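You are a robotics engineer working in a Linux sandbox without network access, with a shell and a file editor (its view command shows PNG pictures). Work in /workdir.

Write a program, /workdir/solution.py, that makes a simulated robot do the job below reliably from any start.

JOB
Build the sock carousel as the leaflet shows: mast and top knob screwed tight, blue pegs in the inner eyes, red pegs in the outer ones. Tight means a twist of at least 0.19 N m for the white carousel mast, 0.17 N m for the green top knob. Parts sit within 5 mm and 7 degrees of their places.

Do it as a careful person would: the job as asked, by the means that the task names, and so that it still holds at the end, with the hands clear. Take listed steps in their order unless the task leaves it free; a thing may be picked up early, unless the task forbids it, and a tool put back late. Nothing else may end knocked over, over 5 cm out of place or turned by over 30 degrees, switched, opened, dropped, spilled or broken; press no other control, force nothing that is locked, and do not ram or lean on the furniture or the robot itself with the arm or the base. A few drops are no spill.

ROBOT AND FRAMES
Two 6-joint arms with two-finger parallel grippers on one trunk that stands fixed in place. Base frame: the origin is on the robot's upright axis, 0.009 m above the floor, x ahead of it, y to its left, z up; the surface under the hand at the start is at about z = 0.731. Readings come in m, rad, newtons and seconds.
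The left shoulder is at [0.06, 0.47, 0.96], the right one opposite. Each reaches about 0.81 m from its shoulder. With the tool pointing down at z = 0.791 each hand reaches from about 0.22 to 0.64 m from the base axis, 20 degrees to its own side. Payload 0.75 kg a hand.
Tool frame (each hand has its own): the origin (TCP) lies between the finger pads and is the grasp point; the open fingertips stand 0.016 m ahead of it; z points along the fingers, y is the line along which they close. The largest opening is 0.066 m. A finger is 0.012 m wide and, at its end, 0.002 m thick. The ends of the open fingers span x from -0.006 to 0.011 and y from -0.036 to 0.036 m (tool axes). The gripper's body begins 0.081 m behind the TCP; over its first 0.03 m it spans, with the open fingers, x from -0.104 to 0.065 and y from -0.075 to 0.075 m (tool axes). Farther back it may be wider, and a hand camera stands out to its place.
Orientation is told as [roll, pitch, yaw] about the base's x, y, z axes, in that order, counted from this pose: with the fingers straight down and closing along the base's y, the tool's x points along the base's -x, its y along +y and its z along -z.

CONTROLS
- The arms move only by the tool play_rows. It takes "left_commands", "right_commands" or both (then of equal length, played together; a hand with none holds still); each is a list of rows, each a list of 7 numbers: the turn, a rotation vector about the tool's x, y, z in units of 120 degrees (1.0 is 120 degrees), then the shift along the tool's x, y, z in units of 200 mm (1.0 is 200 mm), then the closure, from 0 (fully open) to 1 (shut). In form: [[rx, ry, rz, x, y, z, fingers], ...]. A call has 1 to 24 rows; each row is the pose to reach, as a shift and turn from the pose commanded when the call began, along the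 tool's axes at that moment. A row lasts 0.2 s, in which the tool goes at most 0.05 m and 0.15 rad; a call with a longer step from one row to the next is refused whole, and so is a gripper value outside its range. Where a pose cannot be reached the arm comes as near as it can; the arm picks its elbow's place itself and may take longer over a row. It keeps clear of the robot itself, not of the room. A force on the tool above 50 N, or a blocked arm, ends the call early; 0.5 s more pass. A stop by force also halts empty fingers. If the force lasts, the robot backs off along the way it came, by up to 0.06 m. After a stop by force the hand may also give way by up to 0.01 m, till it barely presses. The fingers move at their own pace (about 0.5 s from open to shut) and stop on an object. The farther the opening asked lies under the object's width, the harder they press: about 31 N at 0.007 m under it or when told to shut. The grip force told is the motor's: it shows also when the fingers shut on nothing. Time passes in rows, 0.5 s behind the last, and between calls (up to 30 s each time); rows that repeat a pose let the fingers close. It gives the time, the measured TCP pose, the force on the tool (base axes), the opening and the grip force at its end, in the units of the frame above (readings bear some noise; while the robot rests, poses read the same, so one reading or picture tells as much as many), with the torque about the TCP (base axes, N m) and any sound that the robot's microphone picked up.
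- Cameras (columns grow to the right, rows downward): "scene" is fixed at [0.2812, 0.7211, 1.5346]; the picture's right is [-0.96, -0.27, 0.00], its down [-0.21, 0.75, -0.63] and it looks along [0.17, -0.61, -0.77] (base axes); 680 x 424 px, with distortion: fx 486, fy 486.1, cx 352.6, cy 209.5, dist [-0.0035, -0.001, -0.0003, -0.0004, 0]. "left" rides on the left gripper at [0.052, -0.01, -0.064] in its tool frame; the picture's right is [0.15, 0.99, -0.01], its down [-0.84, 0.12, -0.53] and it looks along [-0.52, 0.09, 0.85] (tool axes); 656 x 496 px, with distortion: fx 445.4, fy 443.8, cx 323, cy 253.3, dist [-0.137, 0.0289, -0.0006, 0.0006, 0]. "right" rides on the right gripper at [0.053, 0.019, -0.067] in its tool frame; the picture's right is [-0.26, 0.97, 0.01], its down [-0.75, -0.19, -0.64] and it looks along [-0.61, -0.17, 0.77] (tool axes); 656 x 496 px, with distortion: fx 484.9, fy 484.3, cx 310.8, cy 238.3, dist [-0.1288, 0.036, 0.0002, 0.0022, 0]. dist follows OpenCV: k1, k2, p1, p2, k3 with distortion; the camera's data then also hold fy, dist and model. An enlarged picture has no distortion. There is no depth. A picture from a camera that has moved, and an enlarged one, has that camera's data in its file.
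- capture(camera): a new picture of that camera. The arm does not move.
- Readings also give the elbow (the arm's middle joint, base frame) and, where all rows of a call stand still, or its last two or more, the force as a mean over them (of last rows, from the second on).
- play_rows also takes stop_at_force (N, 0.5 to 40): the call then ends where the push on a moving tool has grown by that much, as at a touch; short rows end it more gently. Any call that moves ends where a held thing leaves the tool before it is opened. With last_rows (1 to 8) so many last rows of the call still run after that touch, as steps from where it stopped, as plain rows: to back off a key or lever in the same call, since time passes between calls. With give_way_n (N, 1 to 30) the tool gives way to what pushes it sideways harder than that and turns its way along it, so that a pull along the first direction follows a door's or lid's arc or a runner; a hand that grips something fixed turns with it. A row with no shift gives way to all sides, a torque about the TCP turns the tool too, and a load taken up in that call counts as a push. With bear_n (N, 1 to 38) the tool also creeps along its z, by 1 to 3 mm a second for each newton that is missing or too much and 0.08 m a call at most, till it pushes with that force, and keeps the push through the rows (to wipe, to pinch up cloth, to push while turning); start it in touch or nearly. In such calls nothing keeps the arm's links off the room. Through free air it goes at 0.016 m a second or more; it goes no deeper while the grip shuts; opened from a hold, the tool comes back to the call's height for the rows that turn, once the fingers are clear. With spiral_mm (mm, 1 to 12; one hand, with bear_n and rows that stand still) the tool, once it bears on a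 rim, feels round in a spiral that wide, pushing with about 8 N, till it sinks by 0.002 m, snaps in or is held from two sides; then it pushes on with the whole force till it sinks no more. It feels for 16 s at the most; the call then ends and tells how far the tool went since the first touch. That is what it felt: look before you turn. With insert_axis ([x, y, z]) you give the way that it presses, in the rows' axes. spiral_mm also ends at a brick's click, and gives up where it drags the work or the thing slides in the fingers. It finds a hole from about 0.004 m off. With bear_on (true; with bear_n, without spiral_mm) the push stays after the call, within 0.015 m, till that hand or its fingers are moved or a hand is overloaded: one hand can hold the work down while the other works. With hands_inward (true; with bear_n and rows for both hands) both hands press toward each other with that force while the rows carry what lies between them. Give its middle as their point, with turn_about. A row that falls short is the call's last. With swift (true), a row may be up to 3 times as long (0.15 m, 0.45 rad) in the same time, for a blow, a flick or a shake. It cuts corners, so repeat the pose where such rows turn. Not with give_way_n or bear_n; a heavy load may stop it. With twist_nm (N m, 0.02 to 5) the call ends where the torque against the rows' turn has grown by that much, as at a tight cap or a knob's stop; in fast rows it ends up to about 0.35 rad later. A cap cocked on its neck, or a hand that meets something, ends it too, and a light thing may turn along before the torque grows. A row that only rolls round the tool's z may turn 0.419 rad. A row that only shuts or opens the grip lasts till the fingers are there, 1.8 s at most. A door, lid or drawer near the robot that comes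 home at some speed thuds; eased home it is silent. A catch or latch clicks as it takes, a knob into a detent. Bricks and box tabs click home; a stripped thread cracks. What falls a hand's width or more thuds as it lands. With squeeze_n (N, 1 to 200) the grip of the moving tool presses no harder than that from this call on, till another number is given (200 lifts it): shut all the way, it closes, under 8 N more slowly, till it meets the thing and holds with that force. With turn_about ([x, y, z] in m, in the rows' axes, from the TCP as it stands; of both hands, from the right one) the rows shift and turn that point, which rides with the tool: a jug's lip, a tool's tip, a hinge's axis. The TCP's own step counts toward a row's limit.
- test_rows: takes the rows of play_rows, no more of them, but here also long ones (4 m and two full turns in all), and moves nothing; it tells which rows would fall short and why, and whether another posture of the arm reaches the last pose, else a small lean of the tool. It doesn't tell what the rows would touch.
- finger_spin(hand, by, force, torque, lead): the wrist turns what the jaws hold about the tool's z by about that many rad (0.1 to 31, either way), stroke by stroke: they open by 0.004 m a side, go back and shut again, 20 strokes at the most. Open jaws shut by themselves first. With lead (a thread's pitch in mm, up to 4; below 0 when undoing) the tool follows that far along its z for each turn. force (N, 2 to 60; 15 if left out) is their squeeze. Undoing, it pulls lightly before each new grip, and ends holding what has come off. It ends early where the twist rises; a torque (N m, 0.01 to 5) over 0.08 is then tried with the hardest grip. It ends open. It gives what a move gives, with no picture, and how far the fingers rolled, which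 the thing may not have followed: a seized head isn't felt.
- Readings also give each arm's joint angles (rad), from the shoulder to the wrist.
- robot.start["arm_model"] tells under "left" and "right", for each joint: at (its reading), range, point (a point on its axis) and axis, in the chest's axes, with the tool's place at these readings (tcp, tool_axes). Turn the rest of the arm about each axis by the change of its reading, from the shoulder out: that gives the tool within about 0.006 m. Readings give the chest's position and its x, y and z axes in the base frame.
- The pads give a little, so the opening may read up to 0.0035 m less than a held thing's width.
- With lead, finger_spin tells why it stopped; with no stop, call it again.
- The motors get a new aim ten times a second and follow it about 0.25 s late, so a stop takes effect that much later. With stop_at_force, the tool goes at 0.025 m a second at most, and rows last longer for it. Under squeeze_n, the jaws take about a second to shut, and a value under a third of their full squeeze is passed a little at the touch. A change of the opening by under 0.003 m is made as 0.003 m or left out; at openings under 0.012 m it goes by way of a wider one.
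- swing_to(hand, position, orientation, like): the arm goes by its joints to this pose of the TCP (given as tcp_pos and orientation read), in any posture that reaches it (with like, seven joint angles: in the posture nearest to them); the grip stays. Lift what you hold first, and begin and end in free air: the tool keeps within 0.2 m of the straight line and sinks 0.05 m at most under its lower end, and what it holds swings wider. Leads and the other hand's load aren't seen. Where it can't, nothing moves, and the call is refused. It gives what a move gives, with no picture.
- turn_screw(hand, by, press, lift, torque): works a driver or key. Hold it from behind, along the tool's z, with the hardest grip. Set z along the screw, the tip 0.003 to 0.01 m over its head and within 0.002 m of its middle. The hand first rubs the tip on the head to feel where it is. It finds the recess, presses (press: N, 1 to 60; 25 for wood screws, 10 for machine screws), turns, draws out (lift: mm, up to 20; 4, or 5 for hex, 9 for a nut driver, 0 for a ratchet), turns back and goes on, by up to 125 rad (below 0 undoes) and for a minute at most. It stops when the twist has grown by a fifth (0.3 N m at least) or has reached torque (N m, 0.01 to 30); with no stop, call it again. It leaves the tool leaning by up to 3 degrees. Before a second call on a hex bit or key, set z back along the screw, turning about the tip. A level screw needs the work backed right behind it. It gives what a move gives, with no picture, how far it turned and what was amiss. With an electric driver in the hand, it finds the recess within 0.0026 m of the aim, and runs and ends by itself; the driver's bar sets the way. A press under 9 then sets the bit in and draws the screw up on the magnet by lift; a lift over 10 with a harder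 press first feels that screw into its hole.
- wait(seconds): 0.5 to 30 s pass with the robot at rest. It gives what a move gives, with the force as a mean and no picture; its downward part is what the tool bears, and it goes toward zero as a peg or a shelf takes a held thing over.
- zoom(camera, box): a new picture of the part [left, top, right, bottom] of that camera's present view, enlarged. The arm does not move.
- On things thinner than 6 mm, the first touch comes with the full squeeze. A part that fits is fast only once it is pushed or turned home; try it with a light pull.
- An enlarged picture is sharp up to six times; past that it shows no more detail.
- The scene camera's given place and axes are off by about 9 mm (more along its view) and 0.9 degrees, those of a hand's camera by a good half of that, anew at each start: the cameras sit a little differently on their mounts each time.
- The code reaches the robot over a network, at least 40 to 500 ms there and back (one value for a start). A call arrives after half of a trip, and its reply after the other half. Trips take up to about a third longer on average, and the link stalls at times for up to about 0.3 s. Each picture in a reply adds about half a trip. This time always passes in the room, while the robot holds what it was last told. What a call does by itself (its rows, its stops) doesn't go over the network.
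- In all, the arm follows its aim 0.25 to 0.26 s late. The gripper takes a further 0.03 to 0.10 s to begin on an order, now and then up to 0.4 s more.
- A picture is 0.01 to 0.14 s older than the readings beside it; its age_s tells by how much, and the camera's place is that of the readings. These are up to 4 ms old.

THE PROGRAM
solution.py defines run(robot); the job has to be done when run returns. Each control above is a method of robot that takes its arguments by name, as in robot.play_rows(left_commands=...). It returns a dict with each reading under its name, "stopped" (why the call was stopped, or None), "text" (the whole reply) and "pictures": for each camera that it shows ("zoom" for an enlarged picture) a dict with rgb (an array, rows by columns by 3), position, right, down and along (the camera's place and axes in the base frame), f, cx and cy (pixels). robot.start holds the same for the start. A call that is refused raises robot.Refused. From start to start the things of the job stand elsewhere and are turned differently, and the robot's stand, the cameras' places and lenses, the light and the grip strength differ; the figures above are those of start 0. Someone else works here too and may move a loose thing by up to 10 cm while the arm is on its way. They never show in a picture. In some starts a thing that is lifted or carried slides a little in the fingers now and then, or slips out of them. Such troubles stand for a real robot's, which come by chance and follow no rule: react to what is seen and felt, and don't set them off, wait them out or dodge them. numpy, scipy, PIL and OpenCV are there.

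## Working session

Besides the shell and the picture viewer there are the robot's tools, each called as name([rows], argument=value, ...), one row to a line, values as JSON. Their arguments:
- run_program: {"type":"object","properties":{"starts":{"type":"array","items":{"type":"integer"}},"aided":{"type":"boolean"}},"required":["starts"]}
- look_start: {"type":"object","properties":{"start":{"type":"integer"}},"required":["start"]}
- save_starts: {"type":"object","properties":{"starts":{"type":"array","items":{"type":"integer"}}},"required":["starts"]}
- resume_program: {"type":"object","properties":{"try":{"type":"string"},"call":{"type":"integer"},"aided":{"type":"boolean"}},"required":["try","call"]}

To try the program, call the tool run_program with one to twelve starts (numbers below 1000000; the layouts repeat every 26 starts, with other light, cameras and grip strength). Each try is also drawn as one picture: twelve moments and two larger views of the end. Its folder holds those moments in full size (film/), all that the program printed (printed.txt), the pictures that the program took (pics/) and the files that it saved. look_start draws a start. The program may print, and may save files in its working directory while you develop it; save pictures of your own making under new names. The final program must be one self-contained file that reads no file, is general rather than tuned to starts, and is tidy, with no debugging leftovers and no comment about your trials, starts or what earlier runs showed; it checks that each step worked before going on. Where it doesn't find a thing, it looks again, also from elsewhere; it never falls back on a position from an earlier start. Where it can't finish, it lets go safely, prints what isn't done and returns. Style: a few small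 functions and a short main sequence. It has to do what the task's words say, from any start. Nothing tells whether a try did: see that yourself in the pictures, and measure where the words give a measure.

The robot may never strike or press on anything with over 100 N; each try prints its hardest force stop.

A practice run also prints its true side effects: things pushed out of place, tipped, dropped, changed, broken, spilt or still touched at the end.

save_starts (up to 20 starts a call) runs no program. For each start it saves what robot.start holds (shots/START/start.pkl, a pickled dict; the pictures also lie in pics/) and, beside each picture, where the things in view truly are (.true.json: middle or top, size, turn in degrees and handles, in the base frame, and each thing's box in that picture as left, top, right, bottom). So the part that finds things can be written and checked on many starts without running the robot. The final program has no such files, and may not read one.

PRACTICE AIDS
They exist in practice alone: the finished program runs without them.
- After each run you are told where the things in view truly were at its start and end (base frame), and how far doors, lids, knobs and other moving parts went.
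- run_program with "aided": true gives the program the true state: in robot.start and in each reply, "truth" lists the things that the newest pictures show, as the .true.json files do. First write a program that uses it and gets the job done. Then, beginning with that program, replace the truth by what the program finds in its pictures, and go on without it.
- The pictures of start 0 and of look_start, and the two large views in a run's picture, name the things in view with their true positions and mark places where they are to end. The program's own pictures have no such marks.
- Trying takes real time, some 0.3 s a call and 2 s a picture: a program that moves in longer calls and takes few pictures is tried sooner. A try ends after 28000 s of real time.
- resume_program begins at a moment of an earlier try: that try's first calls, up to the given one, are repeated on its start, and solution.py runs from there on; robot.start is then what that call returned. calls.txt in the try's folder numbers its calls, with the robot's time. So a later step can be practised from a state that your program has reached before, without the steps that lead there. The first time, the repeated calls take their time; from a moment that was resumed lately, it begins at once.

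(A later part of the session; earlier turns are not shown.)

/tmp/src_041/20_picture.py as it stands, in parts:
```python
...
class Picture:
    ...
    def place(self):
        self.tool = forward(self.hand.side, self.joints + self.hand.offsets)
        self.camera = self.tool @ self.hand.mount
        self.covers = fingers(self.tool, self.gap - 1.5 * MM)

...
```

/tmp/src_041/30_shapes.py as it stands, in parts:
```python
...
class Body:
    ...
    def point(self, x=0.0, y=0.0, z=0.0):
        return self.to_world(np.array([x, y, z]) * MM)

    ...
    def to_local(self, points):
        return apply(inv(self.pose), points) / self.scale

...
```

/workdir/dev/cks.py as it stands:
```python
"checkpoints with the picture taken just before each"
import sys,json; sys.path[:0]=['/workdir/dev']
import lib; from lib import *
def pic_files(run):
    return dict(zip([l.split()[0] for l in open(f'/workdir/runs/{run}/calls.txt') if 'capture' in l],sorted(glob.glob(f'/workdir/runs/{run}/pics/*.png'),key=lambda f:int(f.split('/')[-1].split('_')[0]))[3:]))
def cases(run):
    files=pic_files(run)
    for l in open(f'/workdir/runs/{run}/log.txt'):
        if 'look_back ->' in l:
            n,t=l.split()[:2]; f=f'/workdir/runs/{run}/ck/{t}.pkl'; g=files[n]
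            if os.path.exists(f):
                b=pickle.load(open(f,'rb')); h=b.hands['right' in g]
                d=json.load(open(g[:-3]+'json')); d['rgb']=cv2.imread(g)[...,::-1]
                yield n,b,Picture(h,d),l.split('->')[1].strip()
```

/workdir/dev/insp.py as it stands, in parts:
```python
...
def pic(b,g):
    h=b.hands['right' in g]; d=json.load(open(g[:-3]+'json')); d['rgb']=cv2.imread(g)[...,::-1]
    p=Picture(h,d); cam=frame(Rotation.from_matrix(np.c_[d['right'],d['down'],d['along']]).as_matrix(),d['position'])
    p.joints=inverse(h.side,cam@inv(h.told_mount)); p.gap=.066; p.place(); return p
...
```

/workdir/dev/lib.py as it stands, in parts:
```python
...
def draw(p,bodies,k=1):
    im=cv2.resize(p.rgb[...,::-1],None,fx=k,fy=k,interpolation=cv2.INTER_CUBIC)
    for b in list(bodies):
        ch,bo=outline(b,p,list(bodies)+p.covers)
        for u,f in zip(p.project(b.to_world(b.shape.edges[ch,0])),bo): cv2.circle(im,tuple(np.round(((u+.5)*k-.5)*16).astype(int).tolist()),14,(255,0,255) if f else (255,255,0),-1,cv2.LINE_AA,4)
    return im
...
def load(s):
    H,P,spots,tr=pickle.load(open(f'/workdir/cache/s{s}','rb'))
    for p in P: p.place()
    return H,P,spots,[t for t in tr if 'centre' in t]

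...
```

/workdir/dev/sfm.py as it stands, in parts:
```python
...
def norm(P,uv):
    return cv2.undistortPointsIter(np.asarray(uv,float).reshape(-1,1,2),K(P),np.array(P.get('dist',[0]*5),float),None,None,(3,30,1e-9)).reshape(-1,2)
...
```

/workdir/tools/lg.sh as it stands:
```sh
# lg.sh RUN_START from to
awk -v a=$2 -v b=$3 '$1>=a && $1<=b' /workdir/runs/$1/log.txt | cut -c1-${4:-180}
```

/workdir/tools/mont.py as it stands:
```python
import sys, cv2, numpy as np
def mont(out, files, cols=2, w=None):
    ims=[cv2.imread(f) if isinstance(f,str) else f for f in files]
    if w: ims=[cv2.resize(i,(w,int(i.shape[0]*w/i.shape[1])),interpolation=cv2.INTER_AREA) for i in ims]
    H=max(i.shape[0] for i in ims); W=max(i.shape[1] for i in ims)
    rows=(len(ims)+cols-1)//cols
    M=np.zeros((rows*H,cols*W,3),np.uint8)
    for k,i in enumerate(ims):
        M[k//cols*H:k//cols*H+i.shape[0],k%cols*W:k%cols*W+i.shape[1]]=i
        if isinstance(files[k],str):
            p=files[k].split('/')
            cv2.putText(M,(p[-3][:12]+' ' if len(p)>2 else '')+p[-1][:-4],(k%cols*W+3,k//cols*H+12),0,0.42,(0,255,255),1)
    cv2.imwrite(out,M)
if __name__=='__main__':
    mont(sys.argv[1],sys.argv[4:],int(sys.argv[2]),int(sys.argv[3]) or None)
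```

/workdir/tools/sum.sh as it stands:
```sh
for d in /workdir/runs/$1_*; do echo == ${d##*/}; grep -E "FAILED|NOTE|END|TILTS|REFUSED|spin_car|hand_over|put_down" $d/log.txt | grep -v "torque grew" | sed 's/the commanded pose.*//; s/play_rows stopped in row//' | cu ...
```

run_program(starts=[29,27,28,30,32,35,55,64], aided=true)

```text
start 29: the program ran to its end; ended at 2818 s after 1567 calls; force stops 0; side effects: none; picture: runs/042_start29/film.png
truly, at the start (base frame, m): weighted carousel foot middle [0.467, -0.017, 0.755], turned -155.0 degrees; black thrust collar middle [0.548, 0.278, 0.74], turned 6.0 degrees; green square hub middle [0.507, 0.38, 0.75], turned 39.0 degrees; white carousel arm middle [0.311, 0.289, 0.753], turned 87.0 degrees; blue swivel peg middle [0.504, -0.172, 0.776], turned 97.0 degrees; red swivel peg middle [0.437, -0.29, 0.776], turned 67.0 degrees; white carousel arm middle [0.361, 0.241, 0.746], turned -83.0 degrees; blue swivel peg middle [0.425, -0.242, 0.776], turned -77.0 degrees; red swivel peg middle [0.516, -0.221, 0.776], turned 151.0 degrees; white carousel arm middle [0.401, 0.314, 0.753], turned -81.0 degrees; blue swivel peg middle [0.414, -0.194, 0.776], turned 153.0 degrees; red swivel peg middle [0.527, -0.269, 0.776], turned 102.0 degrees; white carousel arm middle [0.45, 0.329, 0.75], turned 112.0 degrees; blue swivel peg middle [0.448, -0.338, 0.776], turned -59.0 degrees; red swivel peg middle [0.539, -0.317, 0.776], turned -77.0 degrees; white carousel mast middle [0.496, -0.394, 0.748], turned -70.0 degrees
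truly, at the end (base frame, m): weighted carousel foot middle [0.369, 0.068, 0.755], turned -155.0 degrees; green square hub middle [0.37, 0.067, 0.93], turned -13.0 degrees; white carousel arm middle [0.388, 0.145, 0.935], turned 77.0 degrees; blue swivel peg middle [0.352, -0.008, 0.928], turned 162.0 degrees; red swivel peg middle [0.34, -0.06, 0.927], turned 91.0 degrees; white carousel arm middle [0.448, 0.049, 0.935], turned -13.0 degrees; blue swivel peg middle [0.446, 0.05, 0.929], turned -74.0 degrees; red swivel peg middle [0.399, 0.195, 0.926], turned -15.0 degrees; white carousel arm middle [0.351, -0.01, 0.935], turned -103.0 degrees; blue swivel peg middle [0.386, 0.142, 0.928], turned 8.0 degrees; red swivel peg middle [0.497, 0.038, 0.927], turned -153.0 degrees; white carousel arm middle [0.292, 0.086, 0.935], turned 167.0 degrees; blue swivel peg middle [0.294, 0.086, 0.928], turned 160.0 degrees; red swivel peg middle [0.24, 0.099, 0.927], turned 68.0 degrees; white carousel mast middle [0.369, 0.068, 0.866], turned -37.0 degrees; green top knob middle [0.369, 0.068, 0.968], turned 148.0 degrees
Setback: a part is not where it was
Setback: a part is not where it was
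Setback: the part slipped out of the fingers

start 27: the program ran to its end; ended at 2071 s after 1260 calls; force stops 2, the hardest at 68 N; side effects: none; picture: runs/042_start27/film.png
truly, at the start (base frame, m): weighted carousel foot middle [0.369, -0.123, 0.762], turned 76.0 degrees; black thrust collar middle [0.557, 0.052, 0.746], turned 157.0 degrees; green square hub middle [0.585, 0.169, 0.756], turned -139.0 degrees; white carousel arm middle [0.346, 0.183, 0.76], turned -103.0 degrees; blue swivel peg middle [0.287, -0.273, 0.784], turned 68.0 degrees; red swivel peg middle [0.251, -0.424, 0.784], turned 60.0 degrees; white carousel arm middle [0.403, 0.186, 0.756], turned 76.0 degrees; blue swivel peg middle [0.357, -0.397, 0.784], turned -118.0 degrees; red swivel peg middle [0.32, -0.455, 0.78], turned -53.0 degrees; white carousel arm middle [0.452, 0.159, 0.76], turned -103.0 degrees; blue swivel peg middle [0.37, -0.347, 0.784], turned 88.0 degrees; red swivel peg middle [0.275, -0.324, 0.784], turned -166.0 degrees; white carousel arm middle [0.508, 0.157, 0.757], turned 76.0 degrees; blue swivel peg middle [0.359, -0.282, 0.78], turned -143.0 degrees; red swivel peg middle [0.263, -0.374, 0.784], turned 81.0 degrees; white carousel mast middle [0.465, -0.458, 0.846], turned -69.0 degrees
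truly, at the end (base frame, m): weighted carousel foot middle [0.332, -0.063, 0.762], turned 77.0 degrees; green square hub middle [0.332, -0.063, 0.944], turned 160.0 degrees; white carousel arm middle [0.411, -0.092, 0.95], turned -20.0 degrees; blue swivel peg middle [0.257, -0.035, 0.943], turned 54.0 degrees; red swivel peg middle [0.379, 0.068, 0.941], turned 91.0 degrees; white carousel arm middle [0.361, 0.016, 0.95], turned 70.0 degrees; blue swivel peg middle [0.36, 0.013, 0.943], turned 61.0 degrees; red swivel peg middle [0.285, -0.193, 0.941], turned 125.0 degrees; white carousel arm middle [0.304, -0.142, 0.95], turned -110.0 degrees; blue swivel peg middle [0.407, -0.09, 0.944], turned -153.0 degrees; red swivel peg middle [0.463, -0.11, 0.941], turned -1.0 degrees; white carousel arm middle [0.253, -0.035, 0.95], turned 160.0 degrees; blue swivel peg middle [0.304, -0.139, 0.943], turned 29.0 degrees; red swivel peg middle [0.203, -0.016, 0.941], turned -81.0 degrees; white carousel mast middle [0.332, -0.063, 0.878], turned 13.0 degrees; green top knob middle [0.332, -0.063, 0.985], turned 144.0 degrees

start 28: the program ran to its end; ended at 2305 s after 1245 calls; force stops 0; side effects: none; picture: runs/042_start28/film.png
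truly, at the start (base frame, m): weighted carousel foot middle [0.595, 0.065, 0.771], turned -168.0 degrees; black thrust collar middle [0.584, 0.343, 0.756], turned 154.0 degrees; green square hub middle [0.568, 0.428, 0.766], turned 57.0 degrees; white carousel arm middle [0.373, 0.354, 0.766], turned 104.0 degrees; blue swivel peg middle [0.4, -0.128, 0.791], turned -88.0 degrees; red swivel peg middle [0.491, -0.125, 0.791], turned -88.0 degrees; white carousel arm middle [0.422, 0.345, 0.769], turned 98.0 degrees; blue swivel peg middle [0.402, -0.176, 0.791], turned -88.0 degrees; red swivel peg middle [0.492, -0.173, 0.791], turned -88.0 degrees; white carousel arm middle [0.463, 0.375, 0.769], turned -72.0 degrees; blue swivel peg middle [0.403, -0.224, 0.791], turned -88.0 degrees; red swivel peg middle [0.493, -0.221, 0.791], turned -88.0 degrees; white carousel arm middle [0.511, 0.391, 0.769], turned -72.0 degrees; blue swivel peg middle [0.404, -0.272, 0.791], turned -88.0 degrees; red swivel peg middle [0.494, -0.27, 0.791], turned -88.0 degrees; white carousel mast middle [0.575, -0.275, 0.849], turned -14.0 degrees
truly, at the end (base frame, m): weighted carousel foot middle [0.389, 0.076, 0.771], turned 179.0 degrees; green square hub middle [0.39, 0.077, 0.94], turned -10.0 degrees; white carousel arm middle [0.313, 0.09, 0.946], turned 170.0 degrees; blue swivel peg middle [0.403, 0.151, 0.939], turned 144.0 degrees; red swivel peg middle [0.264, 0.099, 0.937], turned 173.0 degrees; white carousel arm middle [0.404, 0.154, 0.946], turned 80.0 degrees; blue swivel peg middle [0.377, 0.003, 0.939], turned -32.0 degrees; red swivel peg middle [0.412, 0.203, 0.937], turned 110.0 degrees; white carousel arm middle [0.467, 0.063, 0.946], turned -10.0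 degrees; blue swivel peg middle [0.464, 0.064, 0.939], turned -165.0 degrees; red swivel peg middle [0.516, 0.054, 0.936], turned 27.0 degrees; white carousel arm middle [0.376, 0.0, 0.946], turned -100.0 degrees; blue swivel peg middle [0.317, 0.09, 0.939], turned 171.0 degrees; red swivel peg middle [0.368, -0.049, 0.936], turned -59.0 degrees; white carousel mast middle [0.389, 0.076, 0.879], turned 102.0 degrees; green top knob middle [0.389, 0.076, 0.978], turned 89.0 degrees

start 30: the program ran to its end; ended at 2422 s after 1341 calls; force stops 0; side effects: none; picture: runs/042_start30/film.png
truly, at the start (base frame, m): weighted carousel foot middle [0.444, 0.089, 0.761], turned 27.0 degrees; black thrust collar middle [0.559, 0.273, 0.748], turned -22.0 degrees; green square hub middle [0.556, 0.348, 0.757], turned 45.0 degrees; white carousel arm middle [0.344, 0.378, 0.76], turned -101.0 degrees; blue swivel peg middle [0.314, -0.106, 0.781], turned -90.0 degrees; red swivel peg middle [0.399, -0.106, 0.781], turned 121.0 degrees; white carousel arm middle [0.383, 0.364, 0.758], turned 75.0 degrees; blue swivel peg middle [0.398, -0.242, 0.781], turned -167.0 degrees; red swivel peg middle [0.314, -0.197, 0.781], turned 144.0 degrees; white carousel arm middle [0.443, 0.359, 0.758], turned 85.0 degrees; blue swivel peg middle [0.399, -0.152, 0.781], turned -27.0 degrees; red swivel peg middle [0.399, -0.197, 0.781], turned 100.0 degrees; white carousel arm middle [0.483, 0.34, 0.76], turned 72.0 degrees; blue swivel peg middle [0.314, -0.242, 0.781], turned -90.0 degrees; red swivel peg middle [0.314, -0.151, 0.781], turned -67.0 degrees; white carousel mast middle [0.543, -0.357, 0.755], turned -20.0 degrees
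truly, at the end (base frame, m): weighted carousel foot middle [0.326, 0.071, 0.761], turned 27.0 degrees; green square hub middle [0.327, 0.071, 0.921], turned 155.0 degrees; white carousel arm middle [0.295, 0.004, 0.926], turned -115.0 degrees; blue swivel peg middle [0.296, 0.007, 0.92], turned 4.0 degrees; red swivel peg middle [0.435, 0.02, 0.918], turned -141.0 degrees; white carousel arm middle [0.358, 0.137, 0.926], turned 65.0 degrees; blue swivel peg middle [0.263, 0.101, 0.919], turned -121.0 degrees; red swivel peg middle [0.217, 0.123, 0.918], turned -176.0 degrees; white carousel arm middle [0.393, 0.039, 0.926], turned -25.0 degrees; blue swivel peg middle [0.357, 0.134, 0.92], turned 152.0 degrees; red swivel peg middle [0.378, 0.178, 0.919], turned -85.0 degrees; white carousel arm middle [0.261, 0.102, 0.926], turned 155.0 degrees; blue swivel peg middle [0.39, 0.041, 0.919], turned -10.0 degrees; red swivel peg middle [0.276, -0.037, 0.918], turned -41.0 degrees; white carousel mast middle [0.326, 0.071, 0.863], turned 166.0 degrees; green top knob middle [0.326, 0.071, 0.956], turned -119.0 degrees

start 32: the program ran to its end; ended at 3063 s after 1637 calls; force stops 8, the hardest at 50 N; side effects: sc peg blue2 on the floor; picture: runs/042_start32/film.png
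truly, at the start (base frame, m): weighted carousel foot middle [0.476, 0.031, 0.76], turned 57.0 degrees; black thrust collar middle [0.617, 0.25, 0.746], turned 179.0 degrees; green square hub middle [0.622, 0.334, 0.755], turned -173.0 degrees; white carousel arm middle [0.416, 0.352, 0.758], turned -106.0 degrees; blue swivel peg middle [0.349, -0.106, 0.779], turned -82.0 degrees; red swivel peg middle [0.337, -0.15, 0.779], turned 113.0 degrees; white carousel arm middle [0.461, 0.339, 0.758], turned -106.0 degrees; blue swivel peg middle [0.287, -0.251, 0.776], turned -165.0 degrees; red swivel peg middle [0.42, -0.172, 0.779], turned 146.0 degrees; white carousel arm middle [0.513, 0.331, 0.756], turned 71.0 degrees; blue swivel peg middle [0.432, -0.128, 0.779], turned -44.0 degrees; red swivel peg middle [0.408, -0.217, 0.779], turned 130.0 degrees; white carousel arm middle [0.55, 0.313, 0.756], turned 74.0 degrees; blue swivel peg middle [0.421, -0.25, 0.776], turned 145.0 degrees; red swivel peg middle [0.325, -0.194, 0.779], turned 5.0 degrees; white carousel mast middle [0.399, -0.331, 0.753], turned -20.0 degrees
truly, at the end (base frame, m): weighted carousel foot middle [0.445, 0.104, 0.76], turned -46.0 degrees; black thrust collar middle [0.445, 0.104, 0.904], turned 152.0 degrees; green square hub middle [0.445, 0.104, 0.922], turned 120.0 degrees; white carousel arm middle [0.407, 0.168, 0.927], turned 120.0 degrees; blue swivel peg middle [0.408, 0.165, 0.937], turned -71.0 degrees; red swivel peg middle [0.343, -0.142, 0.779], turned 111.0 degrees; white carousel arm middle [0.509, 0.141, 0.927], turned 30.0 degrees; red swivel peg middle [0.425, -0.167, 0.779], turned 145.0 degrees; white carousel arm middle [0.38, 0.067, 0.927], turned -150.0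 degrees; blue swivel peg middle [0.48, 0.042, 0.92], turned 6.0 degrees; red swivel peg middle [0.412, -0.21, 0.779], turned 129.0 degrees; white carousel arm middle [0.482, 0.04, 0.927], turned -60.0 degrees; blue swivel peg middle [0.507, 0.14, 0.921], turned 12.0 degrees; red swivel peg middle [0.329, -0.186, 0.779], turned 4.0 degrees; white carousel mast middle [0.445, 0.104, 0.863], turned 47.0 degrees; green top knob middle [0.445, 0.104, 0.957], turned -56.0 degrees
Setback: the part slipped out of the fingers
Setback: the part slipped out of the fingers
Setback: something is in the fingers' way
Setback: the left arm was stopped: stopped in row 11 (left hand): the force on the tool passed its limit at 50 N (the readings are from after the stop); the commanded pose is now the measured one
Setback: the left arm was stopped: stopped in row 4 (left hand): the force on the tool passed its limit at 50 N (the readings are from after the stop); the commanded pose is now the measured one
Setback: no hand can get at the part
Setback: a part is not where it was
Setback: the left arm was stopped: stopped in row 5 (left hand): the force on the tool passed its limit at 50 N (the readings are from after the stop); the commanded pose is now the measured one
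Setback: the left arm was stopped: stopped in row 10 (left hand): the force on the tool passed its limit at 50 N (the readings are from after the stop); the commanded pose is now the measured one
Setback: the left arm was stopped: stopped in row 6 (left hand): the force on the tool passed its limit at 50 N (the readings are from after the stop); the commanded pose is now the measured one
Setback: the left arm was stopped: stopped in row 10 (left hand): the force on the tool passed its limit at 50 N (the readings are from after the stop); the commanded pose is now the measured one
Setback: the left arm was stopped: stopped in row 6 (left hand): the force on the tool passed its limit at 50 N (the readings are from after the stop); the commanded pose is now the measured one
Setback: the left arm was stopped: stopped in row 7 (left hand): the force on the tool passed its limit at 50 N (the readings are from after the stop); the commanded pose is now the measured one
Giving up: the left arm was stopped: stopped in row 7 (left hand): the force on the tool passed its limit at 50 N (the readings are from after the stop); the commanded pose is now the measured one. Not done: blue pegs, red pegs.

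start 35: the program ran to its end; ended at 2717 s after 1393 calls; force stops 0; side effects: none; picture: runs/042_start35/film.png
truly, at the start (base frame, m): weighted carousel foot middle [0.383, -0.08, 0.758], turned -120.0 degrees; black thrust collar middle [0.498, 0.13, 0.745], turned 22.0 degrees; green square hub middle [0.487, 0.257, 0.754], turned -93.0 degrees; white carousel arm middle [0.3, 0.186, 0.757], turned 83.0 degrees; blue swivel peg middle [0.404, -0.277, 0.777], turned -163.0 degrees; red swivel peg middle [0.32, -0.28, 0.777], turned -37.0 degrees; white carousel arm middle [0.341, 0.203, 0.757], turned -89.0 degrees; blue swivel peg middle [0.379, -0.235, 0.774], turned 101.0 degrees; red swivel peg middle [0.319, -0.235, 0.777], turned -18.0 degrees; white carousel arm middle [0.391, 0.196, 0.756], turned 89.0 degrees; blue swivel peg middle [0.322, -0.324, 0.777], turned -88.0 degrees; red swivel peg middle [0.406, -0.321, 0.777], turned -65.0 degrees; white carousel arm middle [0.437, 0.169, 0.757], turned 87.0 degrees; blue swivel peg middle [0.324, -0.369, 0.777], turned -88.0 degrees; red swivel peg middle [0.407, -0.366, 0.777], turned 79.0 degrees; white carousel mast middle [0.454, -0.436, 0.752], turned -7.0 degrees
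truly, at the end (base frame, m): weighted carousel foot middle [0.304, -0.06, 0.758], turned -123.0 degrees; green square hub middle [0.303, -0.06, 0.916], turned 160.0 degrees; white carousel arm middle [0.328, 0.008, 0.921], turned 70.0 degrees; blue swivel peg middle [0.279, -0.125, 0.915], turned -124.0 degrees; red swivel peg middle [0.344, 0.051, 0.912], turned -54.0 degrees; white carousel arm middle [0.371, -0.085, 0.921], turned -20.0 degrees; red swivel peg middle [0.262, -0.171, 0.913], turned -31.0 degrees; white carousel arm middle [0.278, -0.128, 0.921], turned -110.0 degrees; blue swivel peg middle [0.368, -0.084, 0.914], turned -78.0 degrees; white carousel arm middle [0.235, -0.035, 0.921], turned 160.0 degrees; blue swivel peg middle [0.237, -0.036, 0.914], turned 131.0 degrees; red swivel peg middle [0.192, -0.019, 0.912], turned 93.0 degrees; white carousel mast middle [0.304, -0.06, 0.858], turned -140.0 degrees; green top knob middle [0.304, -0.06, 0.95], turned 73.0 degrees; swivel peg tray middle [0.414, -0.299, 0.769], turned -88.0 degrees
Setback: the part slipped out of the fingers

start 55: the program ran to its end; ended at 2601 s after 1237 calls; force stops 0; side effects: none; picture: runs/042_start55/film.png
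truly, at the start (base frame, m): weighted carousel foot middle [0.467, -0.017, 0.755], turned -155.0 degrees; black thrust collar middle [0.548, 0.278, 0.74], turned 6.0 degrees; green square hub middle [0.507, 0.38, 0.75], turned 39.0 degrees; white carousel arm middle [0.311, 0.289, 0.753], turned 87.0 degrees; blue swivel peg middle [0.504, -0.172, 0.776], turned 97.0 degrees; red swivel peg middle [0.437, -0.29, 0.776], turned 67.0 degrees; white carousel arm middle [0.361, 0.241, 0.746], turned -83.0 degrees; blue swivel peg middle [0.425, -0.242, 0.776], turned -77.0 degrees; red swivel peg middle [0.516, -0.221, 0.776], turned 151.0 degrees; white carousel arm middle [0.401, 0.314, 0.753], turned -81.0 degrees; blue swivel peg middle [0.414, -0.194, 0.776], turned 153.0 degrees; red swivel peg middle [0.527, -0.269, 0.776], turned 102.0 degrees; white carousel arm middle [0.45, 0.329, 0.75], turned 112.0 degrees; blue swivel peg middle [0.448, -0.338, 0.776], turned -59.0 degrees; red swivel peg middle [0.539, -0.317, 0.776], turned -77.0 degrees; white carousel mast middle [0.5, -0.406, 0.748], turned -70.0 degrees
truly, at the end (base frame, m): weighted carousel foot middle [0.362, 0.065, 0.755], turned -158.0 degrees; green square hub middle [0.363, 0.064, 0.93], turned 72.0 degrees; white carousel arm middle [0.388, 0.14, 0.935], turned 72.0 degrees; blue swivel peg middle [0.339, -0.01, 0.928], turned 118.0 degrees; red swivel peg middle [0.236, 0.107, 0.927], turned 146.0 degrees; white carousel arm middle [0.439, 0.039, 0.935], turned -18.0 degrees; blue swivel peg middle [0.289, 0.088, 0.928], turned -142.0 degrees; red swivel peg middle [0.404, 0.189, 0.926], turned -8.0 degrees; white carousel arm middle [0.287, 0.089, 0.935], turned 162.0 degrees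; blue swivel peg middle [0.387, 0.138, 0.928], turned -18.0 degrees; red swivel peg middle [0.488, 0.023, 0.926], turned -133.0 degrees; white carousel arm middle [0.338, -0.012, 0.935], turned -108.0 degrees; blue swivel peg middle [0.437, 0.039, 0.928], turned -149.0 degrees; green top knob middle [0.362, 0.065, 0.968], turned -112.0 degrees; carousel arm tray middle [0.422, 0.315, 0.746], turned -81.0 degrees
Setback: the part would not line up with its seat

start 64: the program ran to its end; ended at 2105 s after 1211 calls; force stops 0; side effects: none; picture: runs/042_start64/film.png
truly, at the start (base frame, m): weighted carousel foot middle [0.531, -0.085, 0.77], turned -93.0 degrees; black thrust collar middle [0.586, 0.129, 0.755], turned -1.0 degrees; green square hub middle [0.507, -0.264, 0.765], turned -59.0 degrees; white carousel arm middle [0.355, 0.231, 0.768], turned -95.0 degrees; blue swivel peg middle [0.424, -0.382, 0.79], turned 135.0 degrees; red swivel peg middle [0.417, -0.238, 0.79], turned -87.0 degrees; white carousel arm middle [0.405, 0.226, 0.768], turned -95.0 degrees; blue swivel peg middle [0.33, -0.29, 0.79], turned -87.0 degrees; red swivel peg middle [0.419, -0.286, 0.79], turned -87.0 degrees; white carousel arm middle [0.458, 0.236, 0.764], turned 85.0 degrees; blue swivel peg middle [0.422, -0.334, 0.79], turned -148.0 degrees; red swivel peg middle [0.332, -0.338, 0.79], turned 113.0 degrees; white carousel arm middle [0.506, 0.202, 0.768], turned -119.0 degrees; blue swivel peg middle [0.334, -0.386, 0.79], turned -102.0 degrees; red swivel peg middle [0.328, -0.242, 0.79], turned 5.0 degrees; white carousel mast middle [0.478, -0.475, 0.763], turned -115.0 degrees
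truly, at the end (base frame, m): weighted carousel foot middle [0.349, -0.064, 0.77], turned -98.0 degrees; green square hub middle [0.349, -0.064, 0.939], turned -135.0 degrees; white carousel arm middle [0.403, -0.119, 0.944], turned -45.0 degrees; blue swivel peg middle [0.402, -0.011, 0.937], turned -64.0 degrees; red swivel peg middle [0.258, -0.153, 0.935], turned -66.0 degrees; white carousel arm middle [0.293, -0.118, 0.944], turned -135.0 degrees; blue swivel peg middle [0.401, -0.117, 0.937], turned 89.0 degrees; red swivel peg middle [0.439, 0.026, 0.936], turned 53.0 degrees; blue swivel peg middle [0.295, -0.01, 0.938], turned 82.0 degrees; red swivel peg middle [0.258, 0.027, 0.936], turned 121.0 degrees; white carousel arm middle [0.294, -0.009, 0.944], turned 135.0 degrees; blue swivel peg middle [0.295, -0.116, 0.937], turned -64.0 degrees; red swivel peg middle [0.438, -0.154, 0.935], turned -8.0 degrees; white carousel mast middle [0.349, -0.064, 0.877], turned -166.0 degrees; swivel peg tray middle [0.43, -0.31, 0.781], turned -87.0 degrees
```

```bash
cd /workdir; sh tools/sum.sh 042 | cut -c1-150 | grep -v "spin_car\|END"; sh tools/lg.sh 042_start32 700 1300 170 | grep -v "fit\|is_in_seat\|settle\|push\|CKPT\|watch\|look_into" | tail -50
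```

```text
== 042_start27
1012 1654.9   NOTE  2 (right hand): the force on the tool passed its limit at 67 N (the readings are from after the stop); 
1251 2053.5   NOTE  2 (right hand): the force on the tool passed its limit at 68 N (the readings are from after the stop); 
1260 2070.6 TILTS bcollar 0 ghub 0 warm 2 bpeg 4 rpeg 1 warm 2 bpeg 1 rpeg 1 warm 2 bpeg 6 rpeg 1 warm 2 bpeg 2 rpeg 3 wmast 0
== 042_start28
1245 2304.8 TILTS bcollar 0 ghub 0 warm 2 bpeg 2 rpeg 2 warm 2 bpeg 3 rpeg 3 warm 2 bpeg 2 rpeg 2 warm 2 bpeg 4 rpeg 2 wmast 0
== 042_start29
  94  184.9   NOTE  3 (right hand): the arm was blocked; 
 140  262.2  FAILED in advance a part is not where it was
 184  343.7    FAILED in line_up a part is not where it was
 184  343.7  put_down 
 564 1034.2  NOTE  7 (left hand): the held thing left the tool; 
 564 1034.2  FAILED in advance the part slipped out of the fingers
1567 2818.1 TILTS bcollar 0 ghub 0 warm 2 bpeg 2 rpeg 6 warm 2 bpeg 3 rpeg 4 warm 2 bpeg 4 rpeg 5 warm 2 bpeg 2 rpeg 3 wmast 0
== 042_start30
1341 2422.1 TILTS bcollar 0 ghub 0 warm 2 bpeg 3 rpeg 6 warm 2 bpeg 1 rpeg 2 warm 2 bpeg 3 rpeg 8 warm 2 bpeg 2 rpeg 8 wmast 0
== 042_start32
 448  760.0   NOTE  11 (left hand): the held thing left the tool; 
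 448  760.0   FAILED in put_on the part slipped out of the fingers
 636 1152.0    NOTE play_rows heard: thud stopped in row 4 (left hand): the held thing left the tool; 
 636 1152.0    FAILED in lower the part slipped out of the fingers
 781 1455.3  hand_over 
1158 2040.8   FAILED in approach something is in the fingers' way
1161 2044.4  NOTE play_rows heard: thud
1286 2318.9   NOTE  11 (left hand): the force on the tool passed its limit at 50 N (the readings are from after the stop); 
1286 2318.9   FAILED in put_on the left arm was stopped: stopped in row 11 (left hand): the force on the tool passed its limit at 50 N (the readings a
1287 2320.2  NOTE  4 (left hand): the force on the tool passed its limit at 50 N (the readings are from after the stop); 
1287 2320.2  FAILED in take_stock the left arm was stopped: stopped in row 4 (left hand): the force on the tool passed its limit at 50 N (the readings
1287 2320.2  put_down 
1503 2775.4   FAILED in approach no hand can get at the part
1629 3041.3  FAILED in advance a part is not where it was
1630 3043.2  NOTE  5 (left hand): the force on the tool passed its limit at 50 N (the readings are from after the stop); 
1630 3043.2  FAILED in take_stock the left arm was stopped: stopped in row 5 (left hand): the force on the tool passed its limit at 50 N (the readings
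1630 3043.2  put_down 
1631 3046.4   NOTE  10 (left hand): the force on the tool passed its limit at 50 N (the readings are from after the stop); 
1631 3046.4   FAILED in put_down the left arm was stopped: stopped in row 10 (left hand): the force on the tool passed its limit at 50 N (the readings
1632 3048.2  NOTE  6 (left hand): the force on the tool passed its limit at 50 N (the readings are from after the stop); 
1632 3048.2  FAILED in take_stock the left arm was stopped: stopped in row 6 (left hand): the force on the tool passed its limit at 50 N (the readings
1632 3048.2  put_down 
1633 3051.4   NOTE  10 (left hand): the force on the tool passed its limit at 50 N (the readings are from after the stop); 
1633 3051.4   FAILED in put_down the left arm was stopped: stopped in row 10 (left hand): the force on the tool passed its limit at 50 N (the readings
1634 3053.1  NOTE  6 (left hand): the force on the tool passed its limit at 50 N (the readings are from after the stop); 
1634 3053.1  FAILED in take_stock the left arm was stopped: stopped in row 6 (left hand): the force on the tool passed its limit at 50 N (the readings
1634 3053.1  put_down 
1635 3055.6   NOTE  7 (left hand): the force on the tool passed its limit at 50 N (the readings are from after the stop); 
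1635 3055.6   FAILED in put_down the left arm was stopped: stopped in row 7 (left hand): the force on the tool passed its limit at 50 N (the readings 
1635 3055.6  put_down 
1636 3059.4   NOTE play_rows heard: thud, thud stopped in row 10 (left hand): the held thing left the tool; 
1636 3059.4   FAILED in put_down the part slipped out of the fingers
1637 3062.7 TILTS bcollar 17 ghub 18 warm 22 bpeg 13 warm 18 warm 18 bpeg 21 warm 20 bpeg 19 wmast 16
== 042_start35
 351  699.4  NOTE  6 (left hand): the held thing left the tool; 
 351  699.4  FAILED in advance the part slipped out of the fingers
1393 2717.2 TILTS bcollar 0 ghub 0 warm 2 bpeg 2 rpeg 2 warm 2 bpeg 0 rpeg 5 warm 3 bpeg 3 rpeg 2 warm 2 bpeg 2 rpeg 3 wmast 0
== 042_start55
 184  385.4    FAILED in line_up the part would not line up with its seat
1237 2600.8 TILTS bcollar 0 ghub 0 warm 2 bpeg 1 rpeg 4 warm 2 bpeg 1 rpeg 3 warm 2 bpeg 2 rpeg 2 warm 2 bpeg 2 rpeg 2 wmast 0
== 042_start64
1211 2105.3 TILTS bcollar 0 ghub 0 warm 2 bpeg 2 rpeg 2 warm 2 bpeg 2 rpeg 3 warm 2 bpeg 1 rpeg 3 warm 2 bpeg 3 rpeg 3 wmast 0
 975 1781.4   pull_tight -> True roll -0.29 F[ 1.1 -2.  21. ] T[0.03 0.14 0.39] gap 27.2
 980 1786.5  approach PEG right cost 0.2 at (427.7 -129.6 821.6) tilt 9 q[ 0.74  0.58  1.54  0.01  0.86 -0.03]
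 990 1803.8  approach -> F[3.7 2.2 4.3] T[-0.2   0.25  0.02] gap 34.7
 991 1804.8  shut_on -> w 22.5 F[-0.7 -1.2  3.7] T[ 0.07 -0.07  0.03] gap 21.1
 993 1807.2  put_on 
 996 1816.6   line_up right cost 0.1 at (334.6 -9.7 975.2) tilt 12 q[ 1.04  0.49  1.16 -0.02  1.27  0.15] nudge(0.0 0.0 0.0)
 999 1818.8   line_up -> off(-0.0 0.3 47.8)
1003 1825.2   lower -> left -3.1 off(-1.6 -1.2 -3.1) <-0.2 0.1 0.1> F[3.3 5.  4.5] T[-0.21  0.26  0.01] gap 21.1
1004 1825.2   has_entered -> True
1008 1829.9  press_home 
1008 1829.9   approach PEG right cost 0.1 at (337.1 -8.8 969.7) tilt 9 q[1.03 0.54 1.09 0.01 1.35 0.14]
1016 1843.2   approach -> F[6.9 9.6 0.4] T[ 0.05 -0.11 -0.01] gap 33.0
1017 1844.2   shut_on -> w 22.5 F[ 6.9 11.2 -0.1] T[-0.08  0.03 -0.02] gap 20.7
1036 1863.8  approach PEG right cost 0.8 at (419.7 -253.2 816.7) tilt 38 q[ 0.37  0.79  1.32  0.38  1.59 -2.62]
1044 1878.5  approach -> F[15.6  4.7 -4.6] T[-0.17  0.25  0.13] gap 33.7
1045 1879.5  shut_on -> w 22.5 F[18.4  6.6  0.8] T[-0.21  0.19  0.19] gap 21.1
1047 1881.9  put_on 
1050 1890.9   line_up right cost 0.0 at (421.1 37.3 974.6) tilt 37 q[ 0.96  0.55  1.19 -0.04  0.76  0.13] nudge(0.0 0.0 0.0)
1067 1928.7   line_up -> off(-0.7 -0.2 47.2)
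1072 1934.8   lower -> left 1.3 off(0.6 -0.5 1.3) <0.1 -0.1 -0.2> F[1.1 1.3 5.9] T[-0.28  0.25  0.04] gap 20.7
1073 1934.8   has_entered -> True
1077 1939.1  press_home 
1077 1939.1   approach PEG left cost 0.2 at (422.4 40.8 979.5) tilt 19 q[-0.86  0.51  1.14 -0.03  1.16  0.06]
1087 1956.8   approach -> F[-10.5  13.2  -2.6] T[0.13 0.24 0.03] gap 35.0
1088 1957.8   shut_on -> w 22.5 F[-9.4 12.2 -0.9] T[0.14 0.22 0.02] gap 20.7
1108 1977.9   approach PEG left cost 0.1 at (418.7 44.4 971.7) tilt 18 q[-0.87  0.5   1.19 -0.    1.13 -0.09]
1115 1987.2   approach -> F[ 1.2 -1.3  5.4] T[0.21 0.2  0.01] gap 33.7
1116 1988.2   shut_on -> w 22.5 F[ 4.4 -5.2  5.9] T[0.18 0.34 0.05] gap 20.7
1140 2013.4  approach PEG right cost 1.5 at (286.1 -255.5 816.5) tilt 45 q[ 0.39  0.49  2.    0.63  1.26 -2.63]
1158 2040.8   FAILED in approach something is in the fingers' way
1158 2040.8 free_hands 
1161 2044.4  NOTE play_rows heard: thud
1161 2044.4 take_stock 
1272 2263.0 take_stock -> foot (352.0 60.8 741.5) scale 0.953 PEG(350.0 -101.2 797.6)/0/0.87 PEG(419.4 39.6 938.2)/3/0.64 PEG(323.6 -188.3 797.8)/1/0.94 PEG(337.3 -144.2 
1272 2263.0  press_home 
1272 2263.0  press_home 
1272 2263.0  approach PEG left cost 0.4 at (418.7 41.4 962.6) tilt 21 q[-0.87  0.48  1.26 -0.01  1.04 -0.06]
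1282 2312.0  approach -> F[-2.   3.8  0.4] T[ 0.16  0.24 -0.02] gap 35.7
1283 2313.0  shut_on -> w 22.5 F[-10.1  14.    0.2] T[-0.29 -0.09 -0.04] gap 20.7
1285 2315.4  put_on 
1286 2318.9   NOTE play_rows stopped in row 11 (left hand): the force on the tool passed its limit at 50 N (the readings are from after the stop); the commanded pose is n
1286 2318.9   FAILED in put_on the left arm was stopped: stopped in row 11 (left hand): the force on the tool passed its limit at 50 N (the readings are from after the st
1286 2318.9 free_hands 
1286 2318.9 take_stock 
1287 2320.2  NOTE play_rows stopped in row 4 (left hand): the force on the tool passed its limit at 50 N (the readings are from after the stop); the commanded pose is now
1287 2320.2  FAILED in take_stock the left arm was stopped: stopped in row 4 (left hand): the force on the tool passed its limit at 50 N (the readings are from after the 
1287 2320.2 free_hands 
1287 2320.2  put_down 
1290 2325.9   lower -> left 140.8 off(9.5 4.6 140.9) <-1.0 -1.1 1.8> F[-16.1  12.8   0. ] T[-0.41 -0.21  0.12] gap 21.1
1293 2329.3 take_stock 
```

View /workdir/runs/042_start32/film.png

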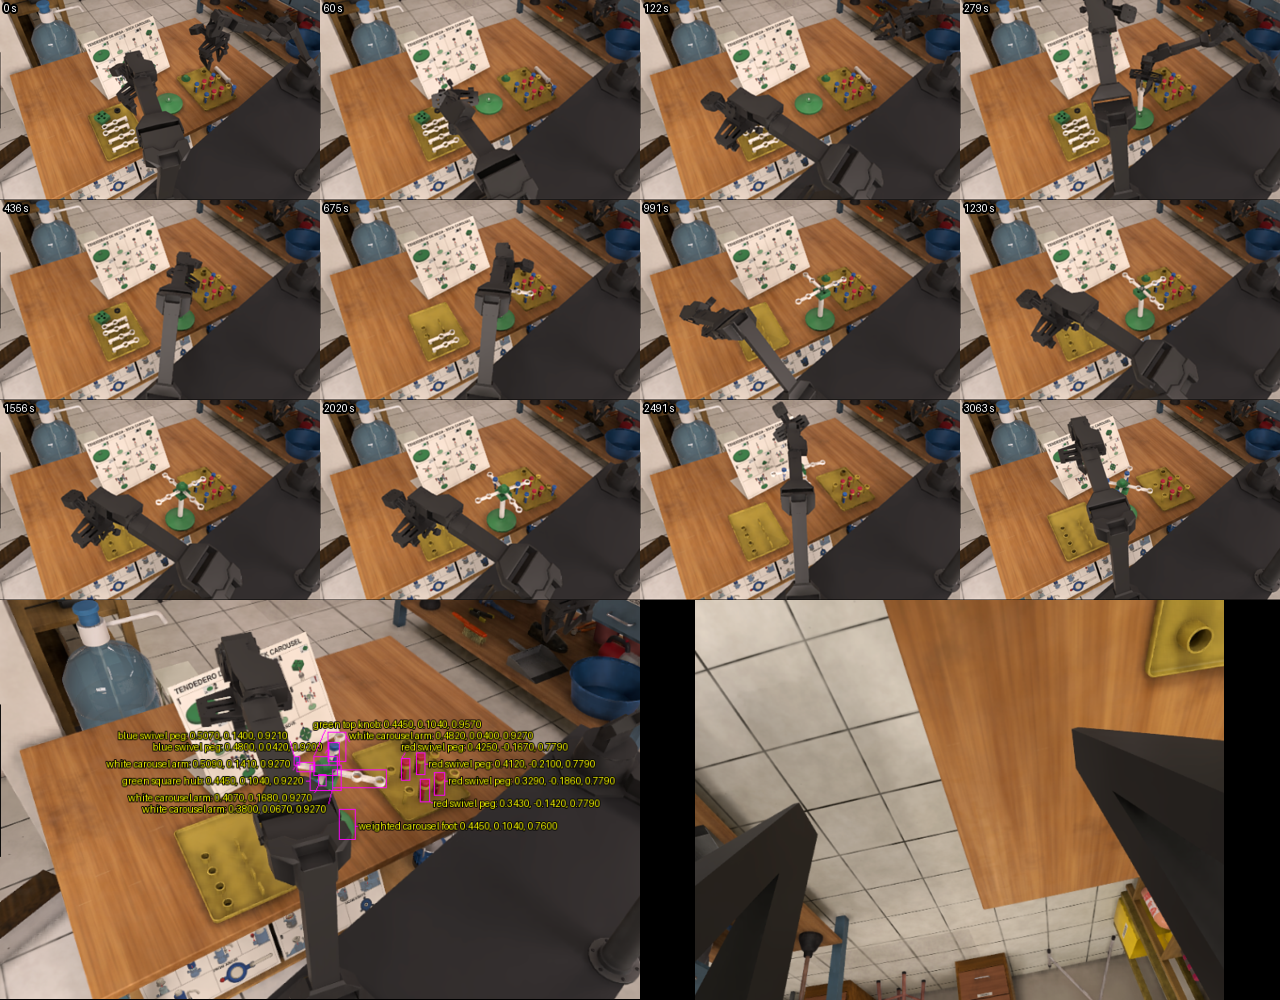

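```bash
cd /workdir; sh tools/lg.sh 042_start32 1088 1272 190 | grep -v "CKPT\|watch\|look_into" | awk '/fit PEG/{ if ($5>0.3) print; next} {print}' | cut -c1-230
```

```text
1088 1957.8   shut_on -> w 22.5 F[-9.4 12.2 -0.9] T[0.14 0.22 0.02] gap 20.7
1102 1972.1   push 3/-6:25.9 6/-5:26.0 9/-3:25.4 12/3:22.5 12/8:18.8 12/6:16.7 12/13:16.2 15/12:15.8 18/11:14.6 21/21:12.8 21/22:12.7 24/26:12.5 27/26:12.2 0/-2:12.5 (-2.7 6.3 13.0)
1108 1977.9    fit FOOTx11 0.52 (-0.0 -0.9 -0.9) <-0.0 0.0 0.9> err(-6.1 -3.2 3.3)
1108 1977.9    fit ARM 0.89 (-0.3 0.2 0.2) <-0.0 -0.1 -0.0> err(-5.7 -3.2 0.9)
1108 1977.9    fit PEG 0.47 (-0.0 -0.0 7.3) <-0.6 0.9 6.4> err(-7.3 -1.9 -2.4)
1108 1977.9    fit PEG 0.47 (-0.1 0.0 2.4) <-0.7 0.8 6.5> err(-7.3 -1.9 -2.4)
1108 1977.9    fit PEG 0.53 (-0.2 0.2 -2.1) <-2.4 -0.9 14.3> err(-6.8 -2.2 -1.9)
1108 1977.9    fit PEG 0.84 (-1.0 1.1 -5.0) <-7.8 -5.8 6.5> err(-6.1 -2.8 0.4)
1108 1977.9   is_in_seat -> True rel(-1.2 0.7 9.3) tilt 9.8
1108 1977.9   approach PEG left cost 0.1 at (418.7 44.4 971.7) tilt 18 q[-0.87  0.5   1.19 -0.    1.13 -0.09]
1111 1982.5    fit FOOTx11 0.82 (0.2 0.2 -0.0) <-0.0 -0.0 -0.1> err(-5.9 -3.0 3.3)
1111 1982.5    fit PEG 0.85 (-0.0 0.0 0.0) <-0.1 -0.1 0.0> err(-5.5 -2.8 0.2)
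1113 1984.5    fit FOOTx11 0.80 (-0.4 0.1 0.4) <-0.0 -0.0 0.0> err(-6.3 -2.8 3.7)
1113 1984.5    fit PEG 0.86 (-0.0 0.0 0.1) <-0.1 -0.1 -0.0> err(-5.8 -2.7 0.7)
1115 1987.2   approach -> F[ 1.2 -1.3  5.4] T[0.21 0.2  0.01] gap 33.7
1116 1988.2   shut_on -> w 22.5 F[ 4.4 -5.2  5.9] T[0.18 0.34 0.05] gap 20.7
1134 2006.8   push 3/-8:17.9 6/-8:17.9 9/-4:16.3 9/-0:16.2 12/4:13.5 12/8:10.8 12/9:10.3 15/12:8.4 15/15:7.7 18/5:7.7 21/21:7.0 24/22:6.4 27/23:6.3 30/23:6.2 33/17:4.2 33/25:1.9 33/34:-1.0 0
1140 2013.4    fit FOOTx11 0.79 (-0.0 0.5 -0.4) <0.0 -0.0 -1.6> err(-5.3 -2.4 3.4)
1140 2013.4    fit ARM 0.95 (-0.2 0.0 0.1) <0.0 0.0 -0.0> err(-5.4 -2.5 0.9)
1140 2013.4    fit PEG 0.78 (-0.1 -0.1 1.1) <-3.0 -2.5 -8.7> err(-5.9 -2.9 0.4)
1140 2013.4    fit PEG 0.76 (-0.1 -0.1 -3.8) <-3.1 -2.5 -9.3> err(-5.9 -2.8 0.4)
1140 2013.4    fit PEG 0.78 (-0.3 0.1 -8.4) <-3.1 -2.6 -5.9> err(-6.0 -2.7 0.8)
1140 2013.4   is_in_seat -> True rel(0.0 -0.0 0.9) tilt 4.0
1140 2013.4  approach PEG right cost 1.5 at (286.1 -255.5 816.5) tilt 45 q[ 0.39  0.49  2.    0.63  1.26 -2.63]
1146 2029.3   fit PEG 0.87 (0.8 -0.0 0.4) <-0.4 0.5 -4.1> err(-5.2 -1.4 0.5)
1148 2031.2   fit PEG 0.82 (0.1 -0.2 0.2) <0.1 -0.1 2.2> err(-5.0 -1.6 0.8)
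1158 2040.8   settle 1.2 6.8 6.7 6.7 6.6 6.6 6.6 6.5 6.5 6.5 (4.6 -2.5 3.8)
1158 2040.8   FAILED in approach something is in the fingers' way
1158 2040.8 free_hands 
1161 2044.4  NOTE play_rows heard: thud
1161 2044.4 take_stock 
1250 2202.5    fit FOOTx9/2p 0.67 (-0.3 -0.4 0.2) <0.0 0.0 -0.4> err(-5.5 -2.5 3.3)
1250 2202.5    fit ARM/2p 0.78 (-0.0 0.3 0.5) <-0.0 -0.1 0.3> err(-5.4 -2.6 1.3)
1250 2202.5    fit PEG/2p 0.70 (-0.2 0.1 1.7) <-2.9 -0.9 20.9> err(-6.4 -2.8 1.3)
1250 2202.5    fit PEG/2p 0.69 (-0.2 0.1 -3.2) <-3.0 -1.0 20.4> err(-6.4 -2.8 1.3)
1250 2202.5    fit PEG/2p 0.71 (-0.3 0.3 -8.2) <-3.1 -1.1 20.7> err(-6.4 -2.7 1.4)
1250 2202.5   is_in_seat -> True rel(-0.1 0.2 1.1) tilt 3.7
1257 2225.9    fit FOOTx10/2p 0.80 (0.2 -0.0 -0.1) <0.0 -0.0 0.2> err(-5.3 -2.5 3.2)
1257 2225.9    fit ARM/2p 0.70 (-0.0 -0.3 0.2) <0.0 -0.0 -0.1> err(-5.2 -2.7 0.9)
1257 2225.9   is_in_seat -> False rel(0.2 0.1 14.1) tilt 0.0
1264 2244.5    fit FOOTx10/2p 0.81 (-0.6 0.3 0.0) <0.0 -0.0 -0.1> err(-5.9 -2.2 3.2)
1264 2244.5    fit ARM/2p 0.94 (0.1 -0.1 0.1) <-0.0 -0.1 -0.0> err(-5.9 -2.0 0.7)
1264 2244.5   is_in_seat -> False rel(-0.9 0.2 14.1) tilt 0.0
1272 2263.0    fit FOOTx10/2p 0.70 (1.9 0.1 0.1) <0.0 -0.0 0.3> err(-4.0 -2.2 3.4)
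1272 2263.0    fit ARM/2p 0.84 (-0.1 -0.5 -0.0) <0.3 -0.1 -0.1> err(-5.1 -2.9 0.7)
1272 2263.0    fit PEG/2p 0.57 (-0.0 0.0 1.7) <0.7 0.6 -15.9> err(-4.5 -2.5 0.7)
1272 2263.0    fit PEG/2p 0.59 (-0.1 0.0 -3.3) <0.9 0.6 -16.9> err(-4.5 -2.5 0.7)
1272 2263.0   is_in_seat -> True rel(0.3 0.2 1.0) tilt 0.8
1272 2263.0 take_stock -> foot (352.0 60.8 741.5) scale 0.953 PEG(350.0 -101.2 797.6)/0/0.87 PEG(419.4 39.6 938.2)/3/0.64 PEG(323.6 -188.3 797.8)/1/0.94 PEG(337.3 -144.2 797.4)/1/0.86 PEG(41
1272 2263.0  press_home 
1272 2263.0  press_home 
1272 2263.0  approach PEG left cost 0.4 at (418.7 41.4 962.6) tilt 21 q[-0.87  0.48  1.26 -0.01  1.04 -0.06]
```

```bash
cd /workdir; cat > /tmp/a.py <<'EOF'
import sys; sys.path[:0]=['/workdir/dev','/workdir/tools']
import lib; from lib import *
H=np.array([(x,y) for x in (-100,-10) for y in (-72,-24,24,72)])
for r in sorted(glob.glob('runs/04[12]_*')):
    f=min(glob.glob(r+'/ck/*'),key=lambda f:float(f.split('/')[-1][:-4])); b=pickle.load(open(f,'rb'))
    t=[x for x in b.trays if x.shape is PEG_TRAY][0]; o=[]
    for p in b.loose:
        if p.shape is PEG:
            l=t.to_local(p.point(z=60))*1000; d=l[:2]-H[norm(H-l[:2],axis=1).argmin()]; o.append('%.0f,%.0f,%.0f'%(*d,l[2]))
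    print(r[5:],*o)
EOF
OMP_NUM_THREADS=1 python /tmp/a.py; cat > /tmp/b.py <<'EOF'
import sys; sys.path[:0]=['/workdir/dev','/workdir/tools']
import lib; from lib import *
from insp import pic,pic_files
from mont import mont
o=[]
for run,ck,n in (('042_start32','2013.4',1146),('042_start32','2013.4',1148),('041_start33','1622.1',943),('041_start33','1622.1',945)):
    b=pickle.load(open(f'runs/{run}/ck/{ck}.pkl','rb')); p=pic(b,pic_files(run)[str(n)]); p.gap=.035; p.place()
    o.append(draw(p,b.trays+b.loose,1.4))
mont('view/a.png',o,2)
EOF
OMP_NUM_THREADS=1 python /tmp/b.py
```

```text
041_start29 0,-1,66 1,-1,65 -0,-1,65 1,-1,66 -0,-1,65 0,-1,65 0,-1,65 1,-1,65
041_start31 -0,-0,66 -1,-0,67 -1,-1,66 -1,-1,67 -1,-1,66 -0,-1,66 -1,-0,66 -1,-1,67
041_start33 -24,-14,63 -3,1,67 -4,1,66 -26,6,62 -29,1,63 -3,1,67 -4,1,67 -4,1,66
041_start34 -29,-21,62 0,-14,66 -1,-14,66 23,-5,64 -31,-19,62 0,-12,66 -3,-12,67 -1,-12,66
041_start36 1,1,67 1,1,67 1,1,67 1,1,67 -1,-61,14 1,1,67 1,1,66 1,1,67
041_start37 -1,-9,67 -1,-10,67 -3,-8,68 -3,-10,68 -1,-10,67 -2,-8,67 -2,-8,67 -2,-9,67
041_start38 0,0,66 -0,0,66 -0,-0,67 -0,-0,66 0,-0,66 -0,0,66 0,-0,66 0,0,66
041_start9 -26,-13,63 0,-11,67 -0,-11,67 -0,-11,67 0,-11,67 -0,-11,67 0,-11,67 -0,-12,67
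042_start27 -0,-1,67 -24,6,63 -0,-1,66 -0,-1,67 -21,-13,63 -0,-1,67 -0,-1,67 -0,-1,67
042_start28 -2,2,67 -2,2,66 -2,2,67 -2,2,66 -2,2,66 -1,2,65 -2,2,66 -1,2,65
042_start29 0,-0,65 -0,-0,65 0,0,65 -1,-1,65 -0,-1,66 -0,-1,65 -0,-1,65 -0,-1,65
042_start30 -1,0,66 -1,1,66 -1,0,66 -1,1,66 -1,1,66 -1,1,67 -1,1,66 -1,1,66
042_start32 -23,-20,61 1,-1,66 1,-1,66 22,17,62 0,-1,66 1,-1,66 1,-1,66 0,-1,66
042_start35 -26,-13,62 -0,-11,67 -1,-11,67 -1,-11,67 -1,-11,67 -0,-11,66 -1,-11,66 -0,-11,67
042_start55 -0,-2,66 -0,-2,66 0,-2,65 -0,-2,66 0,-2,65 0,-2,65 0,-2,65 -0,-2,66
042_start64 1,-0,67 1,-0,67 1,-0,67 1,0,67 1,-0,67 1,0,67 0,-0,67 0,-0,67
```

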